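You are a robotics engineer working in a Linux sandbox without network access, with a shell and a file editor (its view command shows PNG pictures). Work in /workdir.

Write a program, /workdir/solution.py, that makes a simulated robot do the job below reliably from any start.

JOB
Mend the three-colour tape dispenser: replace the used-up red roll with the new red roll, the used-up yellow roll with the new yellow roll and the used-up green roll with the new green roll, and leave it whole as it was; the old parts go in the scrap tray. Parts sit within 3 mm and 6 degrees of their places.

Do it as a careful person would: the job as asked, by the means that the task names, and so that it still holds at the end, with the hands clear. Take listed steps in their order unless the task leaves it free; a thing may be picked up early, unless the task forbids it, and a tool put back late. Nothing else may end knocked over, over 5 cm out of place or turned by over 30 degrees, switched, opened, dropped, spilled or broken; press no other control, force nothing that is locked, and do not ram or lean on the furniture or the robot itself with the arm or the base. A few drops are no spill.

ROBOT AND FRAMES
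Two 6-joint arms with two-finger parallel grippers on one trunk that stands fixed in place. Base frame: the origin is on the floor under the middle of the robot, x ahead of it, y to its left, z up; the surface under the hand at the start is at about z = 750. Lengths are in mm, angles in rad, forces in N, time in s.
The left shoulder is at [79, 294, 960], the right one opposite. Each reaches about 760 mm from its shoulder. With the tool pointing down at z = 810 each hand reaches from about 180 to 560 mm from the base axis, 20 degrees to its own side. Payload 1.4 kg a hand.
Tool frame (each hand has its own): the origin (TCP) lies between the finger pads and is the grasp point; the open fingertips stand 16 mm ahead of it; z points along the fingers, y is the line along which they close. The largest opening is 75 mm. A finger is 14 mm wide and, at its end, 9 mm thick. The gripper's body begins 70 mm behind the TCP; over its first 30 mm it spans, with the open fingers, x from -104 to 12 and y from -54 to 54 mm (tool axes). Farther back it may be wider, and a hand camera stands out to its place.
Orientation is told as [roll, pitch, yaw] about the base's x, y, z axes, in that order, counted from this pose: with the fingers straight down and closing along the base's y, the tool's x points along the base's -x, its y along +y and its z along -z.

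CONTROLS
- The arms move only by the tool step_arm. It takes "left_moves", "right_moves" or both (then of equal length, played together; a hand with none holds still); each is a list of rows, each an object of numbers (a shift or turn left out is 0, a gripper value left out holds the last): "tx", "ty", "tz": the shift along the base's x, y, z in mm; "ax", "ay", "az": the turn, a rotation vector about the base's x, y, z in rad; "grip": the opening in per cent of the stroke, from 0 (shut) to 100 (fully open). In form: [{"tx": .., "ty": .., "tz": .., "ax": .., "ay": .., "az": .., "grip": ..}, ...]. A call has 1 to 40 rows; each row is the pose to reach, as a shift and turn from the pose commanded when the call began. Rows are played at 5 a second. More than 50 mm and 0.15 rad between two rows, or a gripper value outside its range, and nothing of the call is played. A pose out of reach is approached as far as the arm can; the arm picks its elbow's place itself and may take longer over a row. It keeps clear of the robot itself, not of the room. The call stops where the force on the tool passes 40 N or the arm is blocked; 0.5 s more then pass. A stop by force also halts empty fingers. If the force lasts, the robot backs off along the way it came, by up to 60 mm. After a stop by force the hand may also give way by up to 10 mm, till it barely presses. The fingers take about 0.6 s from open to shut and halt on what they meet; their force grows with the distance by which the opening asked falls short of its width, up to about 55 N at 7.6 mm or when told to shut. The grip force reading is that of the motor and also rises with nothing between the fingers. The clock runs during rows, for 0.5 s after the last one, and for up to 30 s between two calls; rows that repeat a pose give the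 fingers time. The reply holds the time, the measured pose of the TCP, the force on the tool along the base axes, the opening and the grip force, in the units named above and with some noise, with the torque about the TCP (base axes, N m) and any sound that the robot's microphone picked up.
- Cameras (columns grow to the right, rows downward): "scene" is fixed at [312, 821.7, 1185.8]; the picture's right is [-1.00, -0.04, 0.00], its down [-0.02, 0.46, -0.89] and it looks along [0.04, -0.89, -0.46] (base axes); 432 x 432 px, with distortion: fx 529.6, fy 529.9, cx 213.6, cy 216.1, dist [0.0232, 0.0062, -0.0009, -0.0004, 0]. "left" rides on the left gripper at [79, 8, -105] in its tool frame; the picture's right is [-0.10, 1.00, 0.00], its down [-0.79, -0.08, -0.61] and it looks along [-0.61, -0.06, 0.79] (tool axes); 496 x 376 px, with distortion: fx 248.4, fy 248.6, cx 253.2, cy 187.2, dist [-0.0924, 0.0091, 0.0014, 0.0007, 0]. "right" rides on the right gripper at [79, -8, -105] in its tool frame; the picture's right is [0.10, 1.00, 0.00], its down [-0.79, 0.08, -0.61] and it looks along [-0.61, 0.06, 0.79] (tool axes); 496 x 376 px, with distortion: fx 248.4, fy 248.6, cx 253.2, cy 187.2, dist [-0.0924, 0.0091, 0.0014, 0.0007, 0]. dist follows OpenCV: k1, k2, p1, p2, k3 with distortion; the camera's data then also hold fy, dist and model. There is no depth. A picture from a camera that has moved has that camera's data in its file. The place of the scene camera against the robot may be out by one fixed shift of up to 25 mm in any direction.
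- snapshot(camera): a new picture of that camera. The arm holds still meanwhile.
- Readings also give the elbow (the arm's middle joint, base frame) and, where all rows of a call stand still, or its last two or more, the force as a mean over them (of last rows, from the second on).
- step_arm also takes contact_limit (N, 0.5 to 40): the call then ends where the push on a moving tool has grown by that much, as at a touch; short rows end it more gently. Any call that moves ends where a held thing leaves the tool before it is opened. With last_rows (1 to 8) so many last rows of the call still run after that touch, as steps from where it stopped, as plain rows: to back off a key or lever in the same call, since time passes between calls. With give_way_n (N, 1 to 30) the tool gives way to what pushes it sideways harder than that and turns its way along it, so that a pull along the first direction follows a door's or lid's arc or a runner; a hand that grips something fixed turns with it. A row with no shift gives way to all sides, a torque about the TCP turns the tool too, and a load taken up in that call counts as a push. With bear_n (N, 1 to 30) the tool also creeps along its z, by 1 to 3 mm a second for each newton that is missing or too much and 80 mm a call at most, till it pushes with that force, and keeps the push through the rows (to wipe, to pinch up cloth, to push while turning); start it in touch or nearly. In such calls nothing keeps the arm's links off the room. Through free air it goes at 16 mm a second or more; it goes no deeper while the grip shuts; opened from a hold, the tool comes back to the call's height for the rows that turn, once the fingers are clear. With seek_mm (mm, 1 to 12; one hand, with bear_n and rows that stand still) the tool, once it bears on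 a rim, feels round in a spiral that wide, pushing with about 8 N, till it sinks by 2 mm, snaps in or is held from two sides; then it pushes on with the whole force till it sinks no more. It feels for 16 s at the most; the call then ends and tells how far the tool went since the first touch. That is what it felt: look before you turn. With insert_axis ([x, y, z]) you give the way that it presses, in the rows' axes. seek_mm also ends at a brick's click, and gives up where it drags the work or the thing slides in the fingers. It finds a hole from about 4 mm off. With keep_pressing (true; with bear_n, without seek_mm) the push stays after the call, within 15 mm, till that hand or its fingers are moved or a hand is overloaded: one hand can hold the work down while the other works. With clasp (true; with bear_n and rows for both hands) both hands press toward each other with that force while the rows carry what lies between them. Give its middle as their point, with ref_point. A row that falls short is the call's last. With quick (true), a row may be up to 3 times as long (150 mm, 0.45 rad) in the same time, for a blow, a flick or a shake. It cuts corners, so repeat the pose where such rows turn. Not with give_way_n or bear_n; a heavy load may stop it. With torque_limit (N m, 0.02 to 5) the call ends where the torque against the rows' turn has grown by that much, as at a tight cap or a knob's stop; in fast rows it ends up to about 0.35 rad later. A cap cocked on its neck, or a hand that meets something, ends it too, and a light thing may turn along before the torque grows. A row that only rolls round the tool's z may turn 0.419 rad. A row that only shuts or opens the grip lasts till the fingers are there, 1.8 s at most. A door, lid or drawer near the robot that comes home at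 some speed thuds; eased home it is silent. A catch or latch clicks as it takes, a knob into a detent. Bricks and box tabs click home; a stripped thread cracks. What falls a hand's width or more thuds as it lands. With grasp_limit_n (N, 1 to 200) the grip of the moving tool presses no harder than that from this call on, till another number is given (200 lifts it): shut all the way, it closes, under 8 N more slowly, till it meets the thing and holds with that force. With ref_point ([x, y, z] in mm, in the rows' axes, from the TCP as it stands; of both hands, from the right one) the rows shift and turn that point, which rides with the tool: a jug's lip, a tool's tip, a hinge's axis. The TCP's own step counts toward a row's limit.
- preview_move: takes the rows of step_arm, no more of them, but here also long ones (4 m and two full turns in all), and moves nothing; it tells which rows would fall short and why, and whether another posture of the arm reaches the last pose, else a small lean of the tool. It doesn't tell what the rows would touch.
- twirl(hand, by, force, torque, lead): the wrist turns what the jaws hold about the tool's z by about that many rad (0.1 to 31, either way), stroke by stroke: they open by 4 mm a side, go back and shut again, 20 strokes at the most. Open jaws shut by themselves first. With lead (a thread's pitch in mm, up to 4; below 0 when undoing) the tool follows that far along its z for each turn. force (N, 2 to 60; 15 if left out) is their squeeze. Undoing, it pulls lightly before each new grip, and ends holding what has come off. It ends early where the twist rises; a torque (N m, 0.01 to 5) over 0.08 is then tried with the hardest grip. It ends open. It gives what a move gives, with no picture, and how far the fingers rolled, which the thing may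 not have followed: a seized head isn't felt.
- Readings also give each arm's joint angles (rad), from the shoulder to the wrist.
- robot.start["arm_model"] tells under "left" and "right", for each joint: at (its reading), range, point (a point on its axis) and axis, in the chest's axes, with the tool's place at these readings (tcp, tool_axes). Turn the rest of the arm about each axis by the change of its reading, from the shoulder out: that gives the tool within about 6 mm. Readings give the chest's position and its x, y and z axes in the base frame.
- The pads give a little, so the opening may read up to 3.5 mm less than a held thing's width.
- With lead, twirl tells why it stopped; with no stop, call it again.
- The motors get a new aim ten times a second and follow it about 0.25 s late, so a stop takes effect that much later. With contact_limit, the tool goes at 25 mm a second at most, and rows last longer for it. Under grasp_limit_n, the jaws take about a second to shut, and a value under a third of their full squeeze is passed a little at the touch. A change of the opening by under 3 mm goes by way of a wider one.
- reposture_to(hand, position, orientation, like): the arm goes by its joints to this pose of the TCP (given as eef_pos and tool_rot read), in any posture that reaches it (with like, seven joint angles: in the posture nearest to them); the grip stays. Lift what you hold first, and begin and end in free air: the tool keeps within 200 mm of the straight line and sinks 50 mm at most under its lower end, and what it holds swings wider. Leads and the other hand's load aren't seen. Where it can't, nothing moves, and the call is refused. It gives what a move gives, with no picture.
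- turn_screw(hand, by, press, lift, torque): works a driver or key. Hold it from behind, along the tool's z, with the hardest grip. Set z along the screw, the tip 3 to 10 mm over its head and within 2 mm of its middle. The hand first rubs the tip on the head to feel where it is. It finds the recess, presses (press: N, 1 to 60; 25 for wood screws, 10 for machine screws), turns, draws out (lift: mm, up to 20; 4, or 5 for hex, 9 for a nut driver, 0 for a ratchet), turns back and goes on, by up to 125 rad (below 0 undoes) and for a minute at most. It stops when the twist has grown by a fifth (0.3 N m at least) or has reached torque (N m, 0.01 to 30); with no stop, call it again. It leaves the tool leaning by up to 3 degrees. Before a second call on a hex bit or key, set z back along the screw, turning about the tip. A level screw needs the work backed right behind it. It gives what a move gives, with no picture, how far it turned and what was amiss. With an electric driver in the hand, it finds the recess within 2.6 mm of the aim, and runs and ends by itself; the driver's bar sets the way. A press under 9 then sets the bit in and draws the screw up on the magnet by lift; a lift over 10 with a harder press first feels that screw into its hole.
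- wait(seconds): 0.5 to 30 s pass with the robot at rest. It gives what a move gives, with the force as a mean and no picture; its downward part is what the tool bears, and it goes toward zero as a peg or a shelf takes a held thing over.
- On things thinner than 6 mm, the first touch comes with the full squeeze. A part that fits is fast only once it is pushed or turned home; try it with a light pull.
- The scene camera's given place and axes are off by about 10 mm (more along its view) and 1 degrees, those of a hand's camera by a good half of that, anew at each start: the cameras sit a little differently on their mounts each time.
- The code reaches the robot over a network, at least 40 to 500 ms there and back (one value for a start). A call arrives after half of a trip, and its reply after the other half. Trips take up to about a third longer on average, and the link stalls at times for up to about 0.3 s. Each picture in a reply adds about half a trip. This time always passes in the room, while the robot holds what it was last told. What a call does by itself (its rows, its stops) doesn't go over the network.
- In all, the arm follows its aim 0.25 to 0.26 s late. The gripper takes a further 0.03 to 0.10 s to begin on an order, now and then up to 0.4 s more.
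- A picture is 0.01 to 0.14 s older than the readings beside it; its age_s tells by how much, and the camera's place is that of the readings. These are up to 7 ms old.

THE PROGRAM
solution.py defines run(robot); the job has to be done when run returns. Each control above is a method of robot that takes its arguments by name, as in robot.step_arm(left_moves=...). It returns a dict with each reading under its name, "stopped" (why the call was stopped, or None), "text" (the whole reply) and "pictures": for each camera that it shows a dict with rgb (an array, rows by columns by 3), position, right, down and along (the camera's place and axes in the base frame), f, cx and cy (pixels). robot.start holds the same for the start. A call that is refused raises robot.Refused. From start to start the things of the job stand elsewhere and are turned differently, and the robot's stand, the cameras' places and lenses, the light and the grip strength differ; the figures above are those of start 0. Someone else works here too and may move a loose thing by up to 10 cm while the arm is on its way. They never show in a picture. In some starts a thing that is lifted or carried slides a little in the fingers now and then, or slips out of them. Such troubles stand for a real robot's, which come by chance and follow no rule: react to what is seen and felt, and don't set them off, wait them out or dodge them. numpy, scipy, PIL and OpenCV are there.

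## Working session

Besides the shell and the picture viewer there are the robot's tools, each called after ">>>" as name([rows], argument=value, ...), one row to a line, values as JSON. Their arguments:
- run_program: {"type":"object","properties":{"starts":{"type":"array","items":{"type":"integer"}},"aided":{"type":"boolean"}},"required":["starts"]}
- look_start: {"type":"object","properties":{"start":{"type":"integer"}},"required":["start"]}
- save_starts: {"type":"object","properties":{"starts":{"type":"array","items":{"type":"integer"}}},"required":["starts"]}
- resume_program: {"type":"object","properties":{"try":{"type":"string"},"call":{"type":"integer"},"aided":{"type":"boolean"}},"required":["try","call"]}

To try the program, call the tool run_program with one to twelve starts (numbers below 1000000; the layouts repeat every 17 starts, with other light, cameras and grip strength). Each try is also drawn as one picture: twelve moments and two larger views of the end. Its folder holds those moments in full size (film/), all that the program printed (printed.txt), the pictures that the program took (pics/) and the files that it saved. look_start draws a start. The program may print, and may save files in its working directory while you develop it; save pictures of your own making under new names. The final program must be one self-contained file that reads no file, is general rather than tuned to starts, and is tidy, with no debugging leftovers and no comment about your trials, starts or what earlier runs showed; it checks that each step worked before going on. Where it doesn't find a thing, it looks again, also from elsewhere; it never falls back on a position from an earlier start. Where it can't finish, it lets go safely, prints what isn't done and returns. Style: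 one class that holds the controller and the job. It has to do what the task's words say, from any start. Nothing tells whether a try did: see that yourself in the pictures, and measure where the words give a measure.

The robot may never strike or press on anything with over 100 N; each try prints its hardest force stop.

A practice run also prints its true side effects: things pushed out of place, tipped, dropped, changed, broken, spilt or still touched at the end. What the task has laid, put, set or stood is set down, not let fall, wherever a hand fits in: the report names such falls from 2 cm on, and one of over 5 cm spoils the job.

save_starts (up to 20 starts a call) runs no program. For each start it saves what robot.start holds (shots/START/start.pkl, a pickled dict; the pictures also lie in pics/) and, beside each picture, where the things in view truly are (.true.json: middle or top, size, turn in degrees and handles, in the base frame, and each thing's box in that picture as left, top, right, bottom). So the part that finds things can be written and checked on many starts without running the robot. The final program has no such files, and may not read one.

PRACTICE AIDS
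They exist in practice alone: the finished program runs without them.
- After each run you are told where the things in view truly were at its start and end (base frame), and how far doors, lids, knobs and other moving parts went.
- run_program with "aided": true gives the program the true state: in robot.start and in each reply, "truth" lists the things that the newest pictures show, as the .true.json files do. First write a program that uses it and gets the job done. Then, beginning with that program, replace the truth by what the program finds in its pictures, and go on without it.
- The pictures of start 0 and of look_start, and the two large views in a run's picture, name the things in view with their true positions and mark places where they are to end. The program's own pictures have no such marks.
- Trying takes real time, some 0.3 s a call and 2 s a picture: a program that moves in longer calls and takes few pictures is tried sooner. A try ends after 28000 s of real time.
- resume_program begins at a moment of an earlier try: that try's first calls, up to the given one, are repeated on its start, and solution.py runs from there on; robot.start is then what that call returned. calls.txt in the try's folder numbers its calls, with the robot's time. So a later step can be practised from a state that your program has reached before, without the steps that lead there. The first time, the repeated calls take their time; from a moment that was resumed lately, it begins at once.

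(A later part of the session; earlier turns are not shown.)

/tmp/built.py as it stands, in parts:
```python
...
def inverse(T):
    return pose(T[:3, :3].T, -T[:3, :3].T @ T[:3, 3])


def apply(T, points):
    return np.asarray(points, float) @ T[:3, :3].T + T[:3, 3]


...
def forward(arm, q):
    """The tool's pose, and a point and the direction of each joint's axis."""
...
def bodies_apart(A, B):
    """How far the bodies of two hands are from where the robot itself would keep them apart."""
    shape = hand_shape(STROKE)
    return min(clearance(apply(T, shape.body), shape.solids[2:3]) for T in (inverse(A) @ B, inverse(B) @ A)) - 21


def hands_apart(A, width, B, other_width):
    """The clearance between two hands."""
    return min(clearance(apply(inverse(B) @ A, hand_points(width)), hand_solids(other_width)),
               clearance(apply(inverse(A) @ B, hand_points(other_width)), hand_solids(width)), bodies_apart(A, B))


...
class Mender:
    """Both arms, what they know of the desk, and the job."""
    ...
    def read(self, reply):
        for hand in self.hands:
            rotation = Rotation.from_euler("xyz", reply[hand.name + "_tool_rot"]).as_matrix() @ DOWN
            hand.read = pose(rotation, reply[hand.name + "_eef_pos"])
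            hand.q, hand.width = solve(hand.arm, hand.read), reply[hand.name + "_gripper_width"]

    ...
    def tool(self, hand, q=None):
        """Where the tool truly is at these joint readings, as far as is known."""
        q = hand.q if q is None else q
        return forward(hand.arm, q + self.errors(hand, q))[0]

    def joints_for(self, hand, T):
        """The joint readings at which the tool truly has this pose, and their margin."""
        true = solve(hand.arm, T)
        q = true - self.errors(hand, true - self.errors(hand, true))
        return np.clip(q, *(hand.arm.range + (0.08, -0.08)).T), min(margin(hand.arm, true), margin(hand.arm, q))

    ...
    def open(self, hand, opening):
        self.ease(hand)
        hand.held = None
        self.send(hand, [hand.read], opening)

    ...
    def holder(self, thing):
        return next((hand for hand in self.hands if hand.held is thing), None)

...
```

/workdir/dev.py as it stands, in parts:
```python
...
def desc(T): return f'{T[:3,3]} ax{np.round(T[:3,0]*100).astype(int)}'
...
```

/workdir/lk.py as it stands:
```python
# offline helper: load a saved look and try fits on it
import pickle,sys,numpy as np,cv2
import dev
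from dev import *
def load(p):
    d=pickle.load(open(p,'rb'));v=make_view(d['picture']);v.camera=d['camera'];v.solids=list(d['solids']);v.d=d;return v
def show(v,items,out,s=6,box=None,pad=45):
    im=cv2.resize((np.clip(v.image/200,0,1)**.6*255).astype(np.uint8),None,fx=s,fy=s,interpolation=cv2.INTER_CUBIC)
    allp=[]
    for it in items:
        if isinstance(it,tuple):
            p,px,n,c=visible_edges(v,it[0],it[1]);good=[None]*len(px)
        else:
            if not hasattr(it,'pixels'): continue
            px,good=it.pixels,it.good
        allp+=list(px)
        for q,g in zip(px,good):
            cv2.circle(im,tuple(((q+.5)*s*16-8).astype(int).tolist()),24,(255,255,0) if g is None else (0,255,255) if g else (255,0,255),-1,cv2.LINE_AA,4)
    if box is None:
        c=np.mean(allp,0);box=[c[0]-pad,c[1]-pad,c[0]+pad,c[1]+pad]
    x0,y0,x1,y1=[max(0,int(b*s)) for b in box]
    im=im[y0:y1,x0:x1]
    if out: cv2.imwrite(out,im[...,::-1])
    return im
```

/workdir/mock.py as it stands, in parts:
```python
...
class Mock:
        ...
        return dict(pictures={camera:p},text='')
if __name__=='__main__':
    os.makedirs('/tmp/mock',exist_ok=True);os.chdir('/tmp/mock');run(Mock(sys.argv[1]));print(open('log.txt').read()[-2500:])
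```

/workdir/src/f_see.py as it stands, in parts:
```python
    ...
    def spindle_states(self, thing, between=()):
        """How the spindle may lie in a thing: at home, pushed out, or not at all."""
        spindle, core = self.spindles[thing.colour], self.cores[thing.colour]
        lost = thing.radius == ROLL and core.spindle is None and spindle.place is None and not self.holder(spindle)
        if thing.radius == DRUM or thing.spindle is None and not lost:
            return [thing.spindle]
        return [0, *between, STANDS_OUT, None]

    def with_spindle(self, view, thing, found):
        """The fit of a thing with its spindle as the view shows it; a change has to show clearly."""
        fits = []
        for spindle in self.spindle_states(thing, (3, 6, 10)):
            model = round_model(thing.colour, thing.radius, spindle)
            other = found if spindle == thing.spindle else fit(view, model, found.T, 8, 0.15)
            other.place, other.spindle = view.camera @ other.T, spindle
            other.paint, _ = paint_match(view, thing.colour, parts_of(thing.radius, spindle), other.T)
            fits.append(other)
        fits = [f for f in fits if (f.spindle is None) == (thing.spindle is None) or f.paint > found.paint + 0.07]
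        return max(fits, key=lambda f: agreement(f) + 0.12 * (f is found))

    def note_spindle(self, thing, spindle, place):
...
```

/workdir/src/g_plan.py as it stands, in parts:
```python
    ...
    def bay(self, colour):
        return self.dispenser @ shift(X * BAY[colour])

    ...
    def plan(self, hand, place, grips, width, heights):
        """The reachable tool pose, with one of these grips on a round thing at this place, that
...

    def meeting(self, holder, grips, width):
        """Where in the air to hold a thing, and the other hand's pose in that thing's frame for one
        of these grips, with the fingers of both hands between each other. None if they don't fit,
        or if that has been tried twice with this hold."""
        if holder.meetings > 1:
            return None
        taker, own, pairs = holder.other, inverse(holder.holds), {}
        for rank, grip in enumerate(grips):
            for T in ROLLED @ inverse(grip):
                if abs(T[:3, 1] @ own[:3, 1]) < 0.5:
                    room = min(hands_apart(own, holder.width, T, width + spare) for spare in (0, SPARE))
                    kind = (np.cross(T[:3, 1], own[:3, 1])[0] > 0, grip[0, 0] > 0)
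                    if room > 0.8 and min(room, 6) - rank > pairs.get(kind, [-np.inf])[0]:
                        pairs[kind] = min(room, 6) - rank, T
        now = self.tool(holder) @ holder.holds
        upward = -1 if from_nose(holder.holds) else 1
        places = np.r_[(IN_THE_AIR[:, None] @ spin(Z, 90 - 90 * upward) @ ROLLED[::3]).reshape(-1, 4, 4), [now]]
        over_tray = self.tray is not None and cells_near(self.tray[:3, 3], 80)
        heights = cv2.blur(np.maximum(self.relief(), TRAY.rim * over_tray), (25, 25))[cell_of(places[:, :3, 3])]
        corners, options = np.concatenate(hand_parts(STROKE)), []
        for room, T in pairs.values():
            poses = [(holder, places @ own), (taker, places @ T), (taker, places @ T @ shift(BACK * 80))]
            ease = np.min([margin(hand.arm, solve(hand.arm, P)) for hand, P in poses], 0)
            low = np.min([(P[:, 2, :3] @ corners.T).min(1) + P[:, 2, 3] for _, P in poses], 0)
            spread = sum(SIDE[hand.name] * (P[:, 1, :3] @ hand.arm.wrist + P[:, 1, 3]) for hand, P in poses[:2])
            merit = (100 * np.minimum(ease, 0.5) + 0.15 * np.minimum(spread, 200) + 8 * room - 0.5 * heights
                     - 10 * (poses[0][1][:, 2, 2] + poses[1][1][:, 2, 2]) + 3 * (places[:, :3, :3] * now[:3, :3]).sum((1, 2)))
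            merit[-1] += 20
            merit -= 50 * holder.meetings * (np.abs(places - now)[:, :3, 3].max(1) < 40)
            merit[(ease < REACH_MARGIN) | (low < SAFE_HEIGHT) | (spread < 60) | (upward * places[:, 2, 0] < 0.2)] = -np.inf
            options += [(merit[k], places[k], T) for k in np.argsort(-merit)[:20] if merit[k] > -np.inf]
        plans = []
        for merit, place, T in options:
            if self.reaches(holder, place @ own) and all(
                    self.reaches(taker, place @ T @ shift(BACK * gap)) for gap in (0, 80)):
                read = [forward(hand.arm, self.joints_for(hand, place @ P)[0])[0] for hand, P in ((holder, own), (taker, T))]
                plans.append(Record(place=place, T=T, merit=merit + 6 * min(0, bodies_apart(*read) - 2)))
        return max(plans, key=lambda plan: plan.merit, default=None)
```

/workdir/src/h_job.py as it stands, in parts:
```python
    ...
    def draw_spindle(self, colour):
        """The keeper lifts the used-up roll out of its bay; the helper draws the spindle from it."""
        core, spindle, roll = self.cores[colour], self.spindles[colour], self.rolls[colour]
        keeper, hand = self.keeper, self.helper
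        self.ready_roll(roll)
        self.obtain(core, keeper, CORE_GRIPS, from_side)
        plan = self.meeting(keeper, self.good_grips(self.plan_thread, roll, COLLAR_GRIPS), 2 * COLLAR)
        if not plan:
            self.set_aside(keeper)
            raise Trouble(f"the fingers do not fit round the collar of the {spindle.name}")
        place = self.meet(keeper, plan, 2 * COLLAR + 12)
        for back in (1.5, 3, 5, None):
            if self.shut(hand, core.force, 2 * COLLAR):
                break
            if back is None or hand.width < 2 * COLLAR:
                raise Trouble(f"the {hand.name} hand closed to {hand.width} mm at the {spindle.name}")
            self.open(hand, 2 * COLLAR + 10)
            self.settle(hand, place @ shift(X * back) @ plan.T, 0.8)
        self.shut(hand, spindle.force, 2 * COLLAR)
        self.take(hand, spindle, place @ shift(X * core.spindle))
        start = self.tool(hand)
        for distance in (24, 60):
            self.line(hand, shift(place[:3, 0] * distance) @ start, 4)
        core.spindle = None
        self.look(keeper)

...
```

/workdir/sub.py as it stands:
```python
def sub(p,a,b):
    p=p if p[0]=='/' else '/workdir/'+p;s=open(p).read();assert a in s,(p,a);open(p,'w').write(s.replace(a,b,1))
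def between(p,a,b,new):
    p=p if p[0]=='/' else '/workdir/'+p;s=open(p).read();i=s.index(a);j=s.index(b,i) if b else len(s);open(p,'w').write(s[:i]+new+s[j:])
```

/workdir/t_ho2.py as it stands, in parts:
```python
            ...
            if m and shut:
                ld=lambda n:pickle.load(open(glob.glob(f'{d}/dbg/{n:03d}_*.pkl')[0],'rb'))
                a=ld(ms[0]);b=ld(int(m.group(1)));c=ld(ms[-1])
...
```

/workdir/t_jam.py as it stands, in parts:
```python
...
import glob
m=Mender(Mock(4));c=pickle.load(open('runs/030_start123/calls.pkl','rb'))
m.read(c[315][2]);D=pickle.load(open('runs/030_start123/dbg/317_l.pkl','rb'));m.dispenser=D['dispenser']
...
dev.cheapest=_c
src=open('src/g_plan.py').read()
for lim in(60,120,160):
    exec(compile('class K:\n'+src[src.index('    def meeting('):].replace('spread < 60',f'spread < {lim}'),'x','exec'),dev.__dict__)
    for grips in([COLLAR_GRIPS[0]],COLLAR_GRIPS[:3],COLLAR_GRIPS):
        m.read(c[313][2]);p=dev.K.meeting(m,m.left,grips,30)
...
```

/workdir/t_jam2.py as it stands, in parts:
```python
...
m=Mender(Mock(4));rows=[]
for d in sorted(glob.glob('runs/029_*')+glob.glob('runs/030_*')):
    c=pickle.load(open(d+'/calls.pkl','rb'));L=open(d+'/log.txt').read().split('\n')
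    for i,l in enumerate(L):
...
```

```bash
cd /workdir && cat > t_jam3.py <<'E'
from lk import *
from mock import Mock
import glob,re,dev
src=open('src/g_plan.py').read()
def setup(d,n):
    m=Mender(Mock(4));c=pickle.load(open(d+'/calls.pkl','rb'))
    for l in open(d+'/log.txt'):
        if '] cam ' in l:
            h=m.left if 'left' in l else m.right;m.belief[h.terms]=np.radians(eval(l.split('terms')[1]))
    m.read(c[n-2][2]);D=pickle.load(open(glob.glob(f'{d}/dbg/{n:03d}_*.pkl')[0],'rb'));m.dispenser=D['dispenser']
    h=m.left if D['hand']=='left' else m.right;h.held=m.cores['green'];h.holds=D['holds'];h.meetings=0;m.bare+=1
    return m,h
if __name__=='__main__':
    m,h=setup('runs/030_start123',315)
    exec(compile('class K:\n'+src[src.index('    def meeting('):].replace('return max(plans, key=lambda plan: plan.merit, default=None)','return plans').replace('T=T, merit','T=T, m0=merit, rb=bodies_apart(*read), merit'),'x','exec'),dev.__dict__)
    for grips in([COLLAR_GRIPS[0]],COLLAR_GRIPS[:3],COLLAR_GRIPS):
        P=dev.K.meeting(m,h,grips,30);seen={}
        for p in sorted(P,key=lambda p:-p.merit):
            k=p.T.tobytes();seen[k]=seen.get(k,0)+1
            if seen[k]>2: continue
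            own=p.place@inverse(h.holds);T=p.place@p.T
            print(len(grips),round(p.merit),round(p.m0),'rb %.1f'%p.rb,'body %.1f'%bodies_apart(own,T),desc(p.place),desc(inverse(p.T)),'spread %.0f'%(apply(own,m.left.arm.wrist)[1]-apply(T,m.right.arm.wrist)[1]),'room %.1f'%hands_apart(own,33,T,30))
E
python3 t_jam3.py; grep -h "meeting" runs/030_start123/log.txt | cut -c1-150
```

```text
1 105 115 rb 0.4 body 3.5 [330. 110. 905.] ax[-77   0  64] [ 3.9 -0.  28.6] ax[-41   0 -91] spread 146 room 3.5
1 104 107 rb 1.5 body 3.5 [330.  30. 905.] ax[-91  24  34] [ 3.9 -0.  28.6] ax[-41   0 -91] spread 115 room 3.5
1 103 120 rb -0.9 body 3.8 [330. 110. 905.] ax[-38 -66  64] [ 3.9  0.  28.6] ax[-41   0 -91] spread 213 room 3.7
1 100 120 rb -1.3 body 3.8 [330. 110. 905.] ax[-35 -35  87] [ 3.9  0.  28.6] ax[-41   0 -91] spread 200 room 3.7
3 105 115 rb 0.4 body 3.5 [330. 110. 905.] ax[-77   0  64] [ 3.9 -0.  28.6] ax[-41   0 -91] spread 146 room 3.5
3 104 107 rb 1.5 body 3.5 [330.  30. 905.] ax[-91  24  34] [ 3.9 -0.  28.6] ax[-41   0 -91] spread 115 room 3.5
3 103 120 rb -0.9 body 3.8 [330. 110. 905.] ax[-38 -66  64] [ 3.9  0.  28.6] ax[-41   0 -91] spread 213 room 3.7
3 100 120 rb -1.3 body 3.8 [330. 110. 905.] ax[-35 -35  87] [ 3.9  0.  28.6] ax[-41   0 -91] spread 200 room 3.7
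7 105 115 rb 0.4 body 3.5 [330. 110. 905.] ax[-77   0  64] [ 3.9 -0.  28.6] ax[-41   0 -91] spread 146 room 3.5
7 104 107 rb 1.5 body 3.5 [330.  30. 905.] ax[-91  24  34] [ 3.9 -0.  28.6] ax[-41   0 -91] spread 115 room 3.5
7 103 120 rb -0.9 body 3.8 [330. 110. 905.] ax[-38 -66  64] [ 3.9  0.  28.6] ax[-41   0 -91] spread 213 room 3.7
7 100 120 rb -1.3 body 3.8 [330. 110. 905.] ax[-35 -35  87] [ 3.9  0.  28.6] ax[-41   0 -91] spread 200 room 3.7
[51 t114]   meeting ('[330. 110. 905.] ax[  0 -50  87]', 'room 3.8 body 10.4 grip', '[ 2.8 -0.  28.1] ax[-29   0 -96]', 'q', array([0.2, 0.3, 1.9, 1. 
[104 t219]   meeting ('[330. 110. 905.] ax[-54 -54  64]', 'room 4.6 body 7.4 grip', '[-2.9  0.  11.3] ax[ 96   0 -28]', 'q', array([ 1.1,  0.3,  2.2, 
[119 t248]   meeting ('[328.4 108.6 903.3] ax[-53 -53  66]', 'room 8.1 body 16.0 grip', '[ 5.4  0.  33.7] ax[-29   0 -96]', 'q', array([ 0.2, -0.1,  2
[182 t352]   meeting ('[330. 110. 905.] ax[  0 -50  87]', 'room 4.5 body 10.6 grip', '[ 2.8 -0.  28.1] ax[-29   0 -96]', 'q', array([0.2, 0.3, 1.9, 1.
[234 t444]   meeting ('[330. 110. 905.] ax[-54 -54  64]', 'room 5.6 body 9.9 grip', '[-2.9  0.  11.3] ax[ 96   0 -28]', 'q', array([ 1.1,  0.3,  2.2, 
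[249 t472]   meeting ('[330.5 110.6 903.7] ax[-53 -51  67]', 'room 9.1 body 28.2 grip', '[ 5.4  0.  33.7] ax[-29   0 -96]', 'q', array([0.2, 0.1, 2.2,
[315 t583]   meeting ('[330. 110. 905.] ax[-91  24  34]', 'room 3.5 body 3.5 grip', '[ 3.9 -0.  28.6] ax[-41   0 -91]', 'q', array([0.2, 0.2, 2. , 0.7
[324 t606]   meeting ('[330.  30. 905.] ax[-74  20  64]', 'room 3.6 body 3.6 grip', '[ 3.9 -0.  28.6] ax[-41   0 -91]', 'q', array([0.4, 0.5, 1.9, 0.6
[330 t615]   meeting None
[336 t623]   meeting None
[342 t631]   meeting None
[348 t640]   meeting None
[354 t648]   meeting None
[387 t708]   meeting ('[330.  30. 905.] ax[-25 -43  87]', 'room 3.5 body 11.2 grip', '[ 2.8  0.  28.1] ax[-29   0 -96]', 'q', array([0.4, 0.5, 1.7, 1.
[439 t800]   meeting ('[330. 110. 905.] ax[-25 -43  87]', 'room 5.6 body 8.5 grip', '[-2.9  0.  11.3] ax[ 96   0 -28]', 'q', array([1. , 0.4, 1.8, 0.3
[454 t826]   meeting ('[329.  107.4 901.2] ax[-23 -39  89]', 'room 6.8 body 14.1 grip', '[ 5.4  0.  33.7] ax[-29   0 -96]', 'q', array([0.1, 0.3, 2.2,
```

```bash
cd /workdir && python3 - <<'E'
from sub import *
sub('src/g_plan.py','''                    if room > 0.8 and min(room, 6) - rank > pairs.get(kind, [-np.inf])[0]:
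                        pairs[kind] = min(room, 6) - rank, T
''','''                    merit = room > 0.8 and min(room, bodies_apart(own, T) - 3, 6) - rank
                    if room > 0.8 and merit > pairs.get(kind, [-np.inf])[0]:
                        pairs[kind] = merit, T
''')
sub('src/g_plan.py','0.15 * np.minimum(spread, 200)','np.interp(spread, (60, 170, 200), (-30, 25, 30))')
E
python3 t_jam3.py | tail -4; cat > t_jam4.py <<'E'
from t_jam3 import *
import time
for d in sorted(glob.glob('runs/030_*'))[::2]:
    L=open(d+'/log.txt').read().split('\n')
    for i,l in enumerate(L):
        if '  meeting (' in l and 'held used' in L[i-1]:
            n=int(l[1:].split()[0]);m,h=setup(d,n);t=time.time();p=m.meeting(h,COLLAR_GRIPS[:3],30)
            own=p.place@inverse(h.holds);T=p.place@p.T
            read=[forward(x.arm,m.joints_for(x,P)[0])[0] for x,P in((h,own),(h.other,T))]
            print(d[-3:],n,desc(p.place),desc(inverse(p.T))[-15:],'body %.1f rb %.1f room %.1f'%(bodies_apart(own,T),bodies_apart(*read),hands_apart(own,33,T,30)),'spread %.0f'%abs(apply(own,h.arm.wrist)[1]-apply(T,h.other.arm.wrist)[1]),'| was',re.sub(r'\s+',' ',l.split("meeting ('")[1])[:100].replace("'",''))
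E
python3 t_jam4.py | cut -c1-210
```

```text
7 119 119 rb 2.9 body 7.6 [330. 110. 905.] ax[  0 -50  87] [ 2.8  0.  28.1] ax[-29   0 -96] spread 229 room 4.4
7 119 119 rb 2.2 body 7.6 [330. 110. 905.] ax[-13 -48  87] [ 2.8  0.  28.1] ax[-29   0 -96] spread 226 room 4.4
7 108 108 rb 2.6 body 7.6 [330. 110. 905.] ax[-74 -20  64] [ 2.8 -0.  28.1] ax[-29   0 -96] spread 153 room 4.5
7 107 115 rb 0.7 body 7.6 [330. 110. 905.] ax[-66 -38  64] [ 2.8 -0.  28.1] ax[-29   0 -96] spread 168 room 4.5
114 54 [400. -50. 905.] ax[ 24 -91  34] ax[-41   0 -91] body 8.7 rb 3.3 room 5.6 spread 279 | was [ 330. -130. 905.] ax[ 24 -91 34], room 5.4 body 6.0 grip, [ 3.9 0. 28.6] ax[-41 0 -91], q, a
114 189 [400. -50. 905.] ax[ 24 -91  34] ax[-41   0 -91] body 9.3 rb 3.9 room 4.2 spread 278 | was [ 330. -130. 905.] ax[ 20 -74 64], room 4.2 body 9.3 grip, [ 3.9 0. 28.6] ax[-41 0 -91], q, a
114 305 [400. 110. 905.] ax[-13 -48  87] ax[-29   0 -96] body 9.3 rb 2.5 room 3.8 spread 225 | was [400. 110. 905.] ax[-13 -48 87], room 3.8 body 9.3 grip, [ 2.8 -0. 28.1] ax[-29 0 -96], q, ar
116 53 [330. 110. 905.] ax[-13 -48  87] ax[-29   0 -96] body 10.4 rb 8.6 room 3.9 spread 226 | was [330. 30. 905.] ax[-25 -43 87], room 3.9 body 10.4 grip, [ 2.8 -0. 28.1] ax[-29 0 -96], q, ar
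116 206 [330. 110. 905.] ax[-13 -48  87] ax[-29   0 -96] body 9.0 rb 7.2 room 4.0 spread 224 | was [330. 30. 905.] ax[-25 -43 87], room 4.0 body 9.0 grip, [ 2.8 -0. 28.1] ax[-29 0 -96], q, arr
116 378 [330. 110. 905.] ax[-66 -38  64] ax[-41   0 -91] body 7.8 rb 2.0 room 4.7 spread 186 | was [330. 30. 905.] ax[-54 -54 64], room 5.3 body 11.2 grip, [ 2.8 0. 28.1] ax[-29 0 -96], q, arr
118 58 [400. 110. 905.] ax[-13 -48  87] ax[-29   0 -96] body 7.5 rb 6.8 room 4.9 spread 226 | was [330. 110. 905.] ax[ 0 -50 87], room 3.8 body 3.8 grip, [ 3.9 0. 28.6] ax[-41 0 -91], q, arra
118 194 [400. 110. 905.] ax[-13 -48  87] ax[-29   0 -96] body 8.1 rb 7.4 room 4.1 spread 227 | was [330. 110. 905.] ax[ 0 -50 87], room 3.1 body 4.2 grip, [ 3.9 0. 28.6] ax[-41 0 -91], q, arra
118 325 [400. 110. 905.] ax[-13 -48  87] ax[-29   0 -96] body 8.2 rb 7.5 room 4.5 spread 227 | was [330. 110. 905.] ax[ 0 -50 87], room 3.5 body 4.2 grip, [ 3.9 0. 28.6] ax[-41 0 -91], q, arra
120 54 [330. 110. 905.] ax[  0 -50  87] ax[-29   0 -96] body 8.8 rb 2.2 room 2.9 spread 227 | was [330. 110. 905.] ax[ 0 -50 87], room 2.9 body 8.8 grip, [ 2.8 -0. 28.1] ax[-29 0 -96], q, arr
120 188 [330. 110. 905.] ax[  0 -50  87] ax[-29   0 -96] body 8.5 rb 4.7 room 4.3 spread 230 | was [330. 30. 905.] ax[-25 -43 87], room 4.3 body 8.5 grip, [ 2.8 0. 28.1] ax[-29 0 -96], q, arra
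120 349 [330. 110. 905.] ax[  0 -50  87] ax[-29   0 -96] body 8.5 rb 2.3 room 4.3 spread 228 | was [330. 110. 905.] ax[ 0 -50 87], room 2.8 body 3.6 grip, [ 3.9 0. 28.6] ax[-41 0 -91], q, arra
122 56 [400. -50. 905.] ax[-35 -35  87] ax[-29   0 -96] body 9.7 rb 2.8 room 4.1 spread 189 | was [330. 110. 905.] ax[-38 -66 64], room 2.1 body 4.1 grip, [ 3.9 0. 28.6] ax[-41 0 -91], q, arr
122 185 [400. -50. 905.] ax[-35 -35  87] ax[-29   0 -96] body 10.2 rb 3.6 room 5.6 spread 192 | was [400. 110. 905.] ax[-13 -48 87], room 4.3 body 5.0 grip, [ 3.9 0. 28.6] ax[-41 0 -91], q, arr
122 317 [400. -50. 905.] ax[-35 -35  87] ax[-29   0 -96] body 11.5 rb 4.8 room 4.5 spread 191 | was [330. 30. 905.] ax[-25 -43 87], room 5.8 body 16.2 grip, [ 1.5 0. 27.3] ax[-16 0 -99], q, arr
124 33 [400. -50. 905.] ax[ 24 -91  34] ax[-41   0 -91] body 10.3 rb 10.3 room 5.7 spread 282 | was [330. -50. 905.] ax[ 20 -74 64], room 4.5 body 21.5 grip, [ 1.5 0. 27.3] ax[-16 0 -99], q, ar
124 165 [400. -50. 905.] ax[ 24 -91  34] ax[-41   0 -91] body 10.0 rb 10.0 room 5.8 spread 282 | was [400. 30. 905.] ax[ 47 -81 34], room 5.8 body 10.0 grip, [ 3.9 0. 28.6] ax[-41 0 -91], q, arr
124 295 [330. -50. 905.] ax[ 38 -66  64] ax[-41   0 -91] body 9.2 rb 2.3 room 6.0 spread 276 | was [400. 30. 905.] ax[ 47 -81 34], room 6.5 body 9.2 grip, [ 3.9 0. 28.6] ax[-41 0 -91], q, arra
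```

```bash
cd /workdir && ./G 30:118 323 340 | head -20; ./V 30 118:325 328 340 124:181 311 117:53 124:36 123:106 125:414 116:355
```

```text
[323] shut left for 34.0 w 33.2 True other moved 
[325] held used-up green roll 0.93/91 [-0.6 -0.2 9.5] ax[ 92 -1 -40] was [ 1.6 -0. 10.3] ax[ 92 0 -39] w 33.2 sp 0
[325] meeting ('[330. 110. 905.] ax[ 0 -50 87]', 'room 3.5 body 4.2 grip', '[ 3.9 0. 28.6] ax[-41 0 -91]', 'q', array([0.2, 0.3, 1.9, 1. , 0.9, 1.5]), array([0.9, 0.4, 1.
[325] == meet left
[328] state v328 used-up green roll 0->None 0.49/62 paint 0.95 (was 0.87 0.57)
[328] held used-up green roll 0.49/62 [-0.3 -0.1 9.2] ax[ 91 1 -41] was [-0.6 -0.2 9.5] ax[ 92 0 -40] w 33.2 sp 0
[330] measure v330 0.74/59 [332.7 107.5 909. ] ax[ -1 -53 85] off [ 1.1 -0.1 1.1] 1.1deg
[332] approach right to 26 err [0. 1.1 0.1] q3 1.66
[333] measure v333 0.84/61 [332.9 107.6 909.4] ax[ -1 -53 85] off [0.2 0.1 0.5] 0.5deg
[337] approach right to 0 err [ 0. -0.3 0.3] q3 1.69
[338] shut right for 30.0 w 28.8 True other moved [ 0.1 0.3 -0.2]
[339] shut right for 30.0 w 28.9 True other moved [ 0.1 0.3 -0.2]
[340] !! step_arm None ['heard: pop']
missing 118 340
```

View /workdir/v/m.jpg

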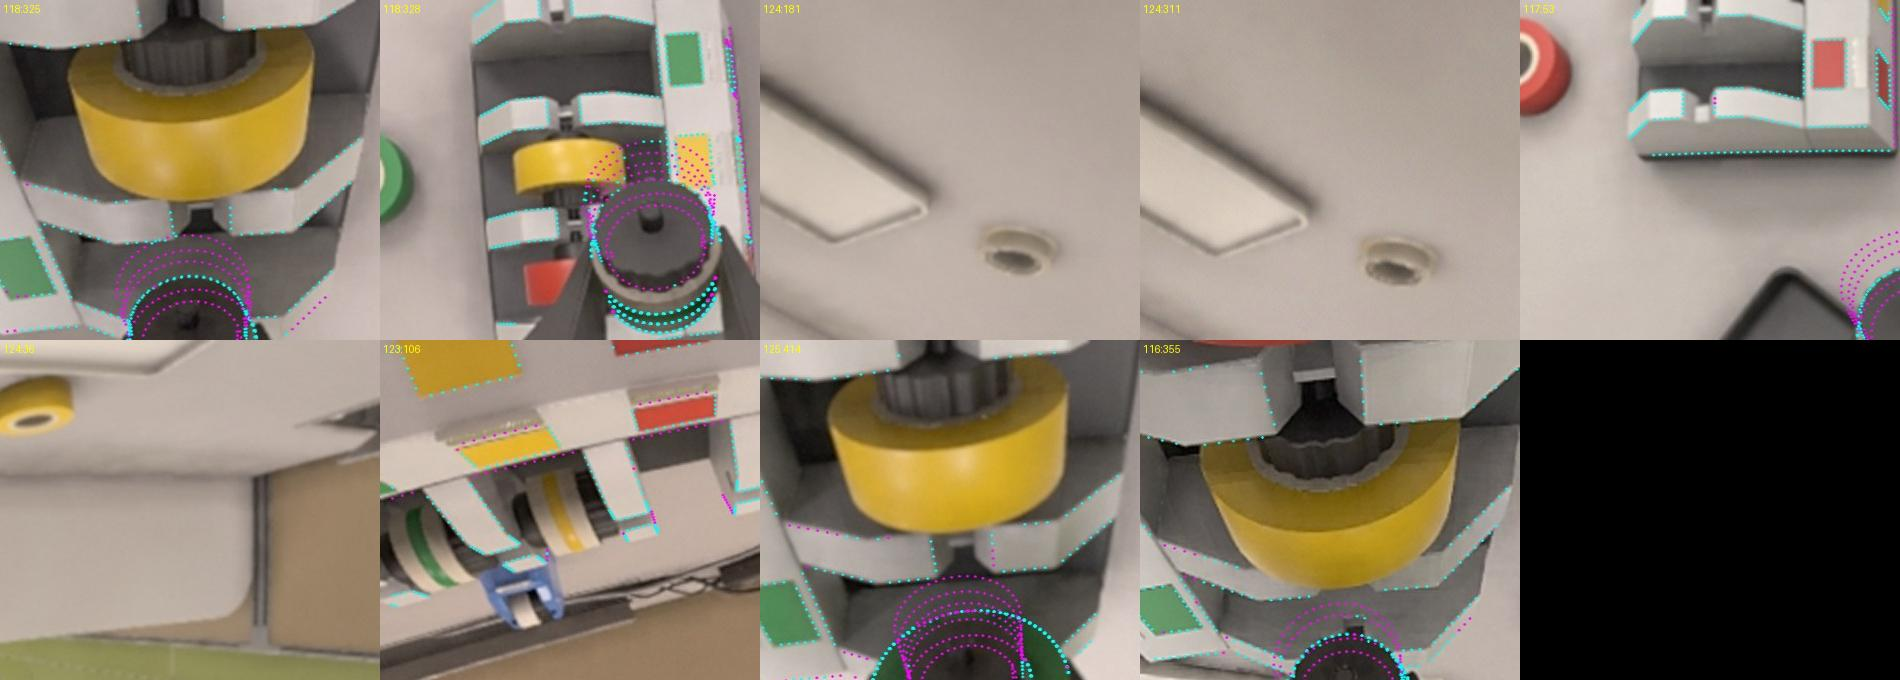

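```bash
cd /workdir && cat t_paint3.py | head -40; python3 - <<'E'
import pickle,numpy as np,collections
rows=pickle.load(open('/tmp/rows.pkl','rb'))
res=collections.defaultdict(list)
for f,kind,sp,o in rows:
    if sp=='perch': continue
    res[kind,sp is None].append(o[None][0]-o[0][0])
for k,r in sorted(res.items()): print(k,len(r),'edge score absent-present',np.percentile(r,[0,3,10,50,90,97,100]).round(2).tolist())
E
```

```text
from t_paint import *
import pickle
rows=[]
def both(v,colour,radius,T,states=(0,6,15,None)):
    o={}
    for s in states:
        f=track(v,round_model(colour,radius,s),T,3,.1)
        x,level=shares(v,colour,parts_of(radius,s),f.T)
        o[s]=(f.score,f.count,x,level,paint_match(v,colour,parts_of(radius,s),f.T))
    return o
for d in sorted(glob.glob('runs/02[345]_start*')):
    for l in open(d+'/log.txt'):
        m=re.search(r'^\[(\d+).* held (new|used-up) (\w+) roll (\d\.\d\d).* sp (\S+)',l)
        if not m: continue
        f=glob.glob(f'{d}/dbg/{int(m.group(1)):03d}_*.pkl')
        if not f: continue
        v=load(f[0]);radius=ROLL if m.group(2)=='new' else CORE;T=v.d['fits'][0][0];v.solids=v.solids[:9]
        sp=None if m.group(5)=='None' else float(m.group(5))
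        a=v.d['holds'][:3,0];kind=m.group(2)[0]+(' top' if abs(a[2])>.68 else ' 113' if a[0]<0 else ' -67')
        rows.append((f[0][9:],kind,sp,both(v,m.group(3),radius,T)))
for n in('161','181','186','189','144_r','147_r','126_r'):
    hand='right' if n[-1]=='r' else 'left'
    v=handview(f'runs/026_start34/pics/{n[:3]}_{hand}',hand,53);g=inverse(nominal_camera(hand))@(ROLL_GRIPS[1] if hand=='left' else TOP_GRIPS[0])
    T=dev._fit(v,round_model('red',ROLL,0),g,12,.15).T
    rows.append((n,'n -67' if hand=='left' else 'n top',None if hand=='left' else 0 if n=='126_r' else 'perch',both(v,'red',ROLL,T)))
pickle.dump(rows,open('/tmp/rows.pkl','wb'))
('n -67', False) 178 edge score absent-present [-0.35, -0.32, -0.31, -0.25, -0.14, -0.12, -0.09]
('n -67', True) 4 edge score absent-present [0.01, 0.01, 0.02, 0.07, 0.1, 0.1, 0.1]
('n 113', False) 36 edge score absent-present [-0.19, -0.18, -0.17, -0.14, -0.09, -0.05, -0.04]
('n top', False) 49 edge score absent-present [-0.31, -0.28, -0.26, -0.16, -0.08, -0.07, -0.04]
('n top', True) 42 edge score absent-present [-0.14, -0.13, -0.08, 0.06, 0.2, 0.22, 0.23]
('u -67', False) 37 edge score absent-present [-0.45, -0.45, -0.44, -0.39, -0.33, -0.3, -0.28]
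('u -67', True) 34 edge score absent-present [-0.03, 0.02, 0.07, 0.11, 0.18, 0.21, 0.21]
('u 113', False) 14 edge score absent-present [-0.19, -0.17, -0.12, -0.06, 0.01, 0.04, 0.05]
('u 113', True) 13 edge score absent-present [-0.06, -0.06, -0.06, -0.02, 0.02, 0.04, 0.04]
('u top', True) 2 edge score absent-present [0.13, 0.13, 0.13, 0.16, 0.19, 0.2, 0.2]
```

```bash
cd /workdir && python3 - <<'E'
from sub import *
sub('src/f_see.py','''        return [0, *between, STANDS_OUT, None]
''','''        return [0, *between, STANDS_OUT] + ([] if thing.fast and self.holder(thing) else [None])
''')
sub('src/f_see.py','''        fits = [f for f in fits if (f.spindle is None) == (thing.spindle is None) or f.paint > found.paint + 0.07]
''','''        fits = [f for f in fits if (f.spindle is None) == (thing.spindle is None)
                or f.paint > found.paint + 0.07 and f.score > found.score - 0.1]
''')
sub('src/h_job.py','''        start = self.tool(hand)
        for distance in (24, 60):''','''        start, core.fast = self.tool(hand), False
        for distance in (24, 60):''')
sub('S','''odd=float(m.group(1))<.62 or''','''odd=0<float(m.group(1))<.62 and int(m.group(2))>20 or''')
sub('S','''odd='False' in l or norm>7 if''','''odd='False' in l or norm>11 if''')
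sub('S',''' or '== set_aside' in l or 'keeper right' in l: odd=True''',''': odd=True''')
E
python3 -c "import dev"; ./G 30:121 24 36; ./G 30:121 155 166
```

```text
[24] cam left [ 73.6 9.4 -97.9] terms [-0.45, -0.22, 1.78, -2.95, -1.75, -0.46, 0.0, -0.02, -0.36, 1.05, 0.22, 0.22, 0.0, 0.0, 0.0, -0.21, -0.21, 0.09]
[24] cam right [ 72.4 -5.9 -98.1] terms [-2.2, -2.06, 1.36, -2.1, -2.85, 0.7, 0.0, 0.14, 0.12, 0.49, -0.46, -0.02, 0.0, 0.0, 0.0, 0.1, 0.0, -0.01]
[24] dispenser [374.8 124.5 795.8] ax[-81 59 0] [362. 128. 795.] tray [505.4 330.2 750. ] ax[-98 22 0] [486. 330. 762.]
[24] red [ 406. -147.3 759. ] [ 395. -140. 763.]
[24] yellow [ 330.1 -151.8 758.7] [ 318. -145. 763.]
[24] green [ 354.2 -263.6 752.2] [ 354. -259. 759.]
[24] == share_work new red roll
[24] keeper left
[24] == draw_spindle red
[24] == pick right new red roll
[26] measure v26 0.76/149 [ 398.5 -144.8 759.3] ax[ 0 0 100] off [-7.5 2.5 0.3] 0.3deg
[30] approach right to 0 err [-1.6 0.5 -0.6] q3 1.94
[32] settle right 2 calls err [-0.8 -0.3 -0.2] 0.3deg True
[33] shut right for 54.0 w 53.0 True other moved 
[35] held new red roll 0.70/118 [-0.4 0.5 11.3] ax[-26 -1 -97] was [ 1. 0. 11.4] ax[-26 0 -97] w 53.0 sp None
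[35] == set_aside right
[155] measure v155 0.77/151 [ 321.4 -147.5 761.9] ax[ 0 0 100] off [-8.7 4.3 3.2] 0.1deg
[157] measure v157 0.74/145 [ 322. -145.5 762.2] ax[ 0 0 100] off [0.5 2. 0.3] 0.1deg
[161] approach right to 0 err [0.3 0.9 0.2] q3 2.26
[162] shut right for 54.0 w 52.5 True other moved 
[164] held new yellow roll 0.67/109 [-1.8 0.4 11.2] ax[-25 -1 -97] was [-0.3 -0. 10.7] ax[-26 0 -97] w 52.5 sp None
[164] == set_aside right
[166] held new yellow roll 0.65/106 [-1.6 0.2 10.9] ax[-25 -1 -97] was [-1.8 0.4 11.2] ax[-25 0 -97] w 52.5 sp None
[166] == put_down right
```

```bash
cd /workdir && for r in 029 030; do for d in runs/${r}_*; do echo -n "$(grep -c '== set_aside' $d/log.txt) "; done; echo; done; cat t_plan.py | head -30; diff <(grep -A14 "def ready_roll" old/src_025/h_job.py) <(grep -A14 "def ready_roll" src/h_job.py)
```

```text
1 3 3 3 4 2 2 3 2 4 3 2 
2 3 4 3 3 2 3 3 3 10 2 3 
from mock import *
import json,sys
def truth(s):
    T={}
    for f in glob.glob(f'/workdir/shots/{s}/pics/*.true.json'):
        for t in json.load(open(f))['things']: T[t['name']]=t
    return T
def setup(s):
    m=Mender(Mock(s));T=truth(s);c=lambda n:np.array(T[n]['centre'])
    m.dispenser=axis_pose(c('used-up yellow roll'),c('used-up red roll')-c('used-up green roll'),Z);m.bare+=1
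    m.tray=shift((*c('scrap tray')[:2],750))@spin(Z,T['scrap tray']['yaw']+90)
    for k in COLOURS: m.rolls[k].place=axis_pose(c(k+' roll'),Z,X)
    return m
def tilt(g): return round(np.degrees(np.arctan2(-g[0,0],-g[2,0])))
def d(p,h): return f'{tilt(p.grip):4}/{np.degrees(np.arcsin(p.T[2,1])):3.0f} r{min(p.room,9):.0f} e{solve(h.arm,p.T)[2]:.1f}' if p else '      ------    '
if __name__=='__main__':
  for s in range(17):
    m=setup(s);t=time.time();o=f'{s:2}'
    for k in COLOURS:
        p=m.plan_pick(m.left,m.cores[k],CORE_GRIPS);m.bays[k]=None;o+=' |'+d(p,m.left)+d(m.plan_seat(m.rolls[k],ROLL_GRIPS),m.left)[:11]
        q=m.plan_thread(m.rolls[k],COLLAR_GRIPS);r=m.plan_pick(m.right,m.rolls[k],TOP_GRIPS);o+=d(q,m.right)[:4]+d(q,m.right)[-5:]+d(r,m.right)[:4]
        m.left.held,m.left.holds=m.cores[k],p.grip;sp=m.scrap_spot(m.left);m.cores[k].place=m.tray@sp;o+=f' t{sp[0,3]:3.0f},{sp[1,3]:3.0f}'
    print(o,f'{time.time()-t:.0f}s')
3c3
<         holder = next((hand for hand in self.hands if hand.held is roll), None)
---
>         holder = self.holder(roll)
```

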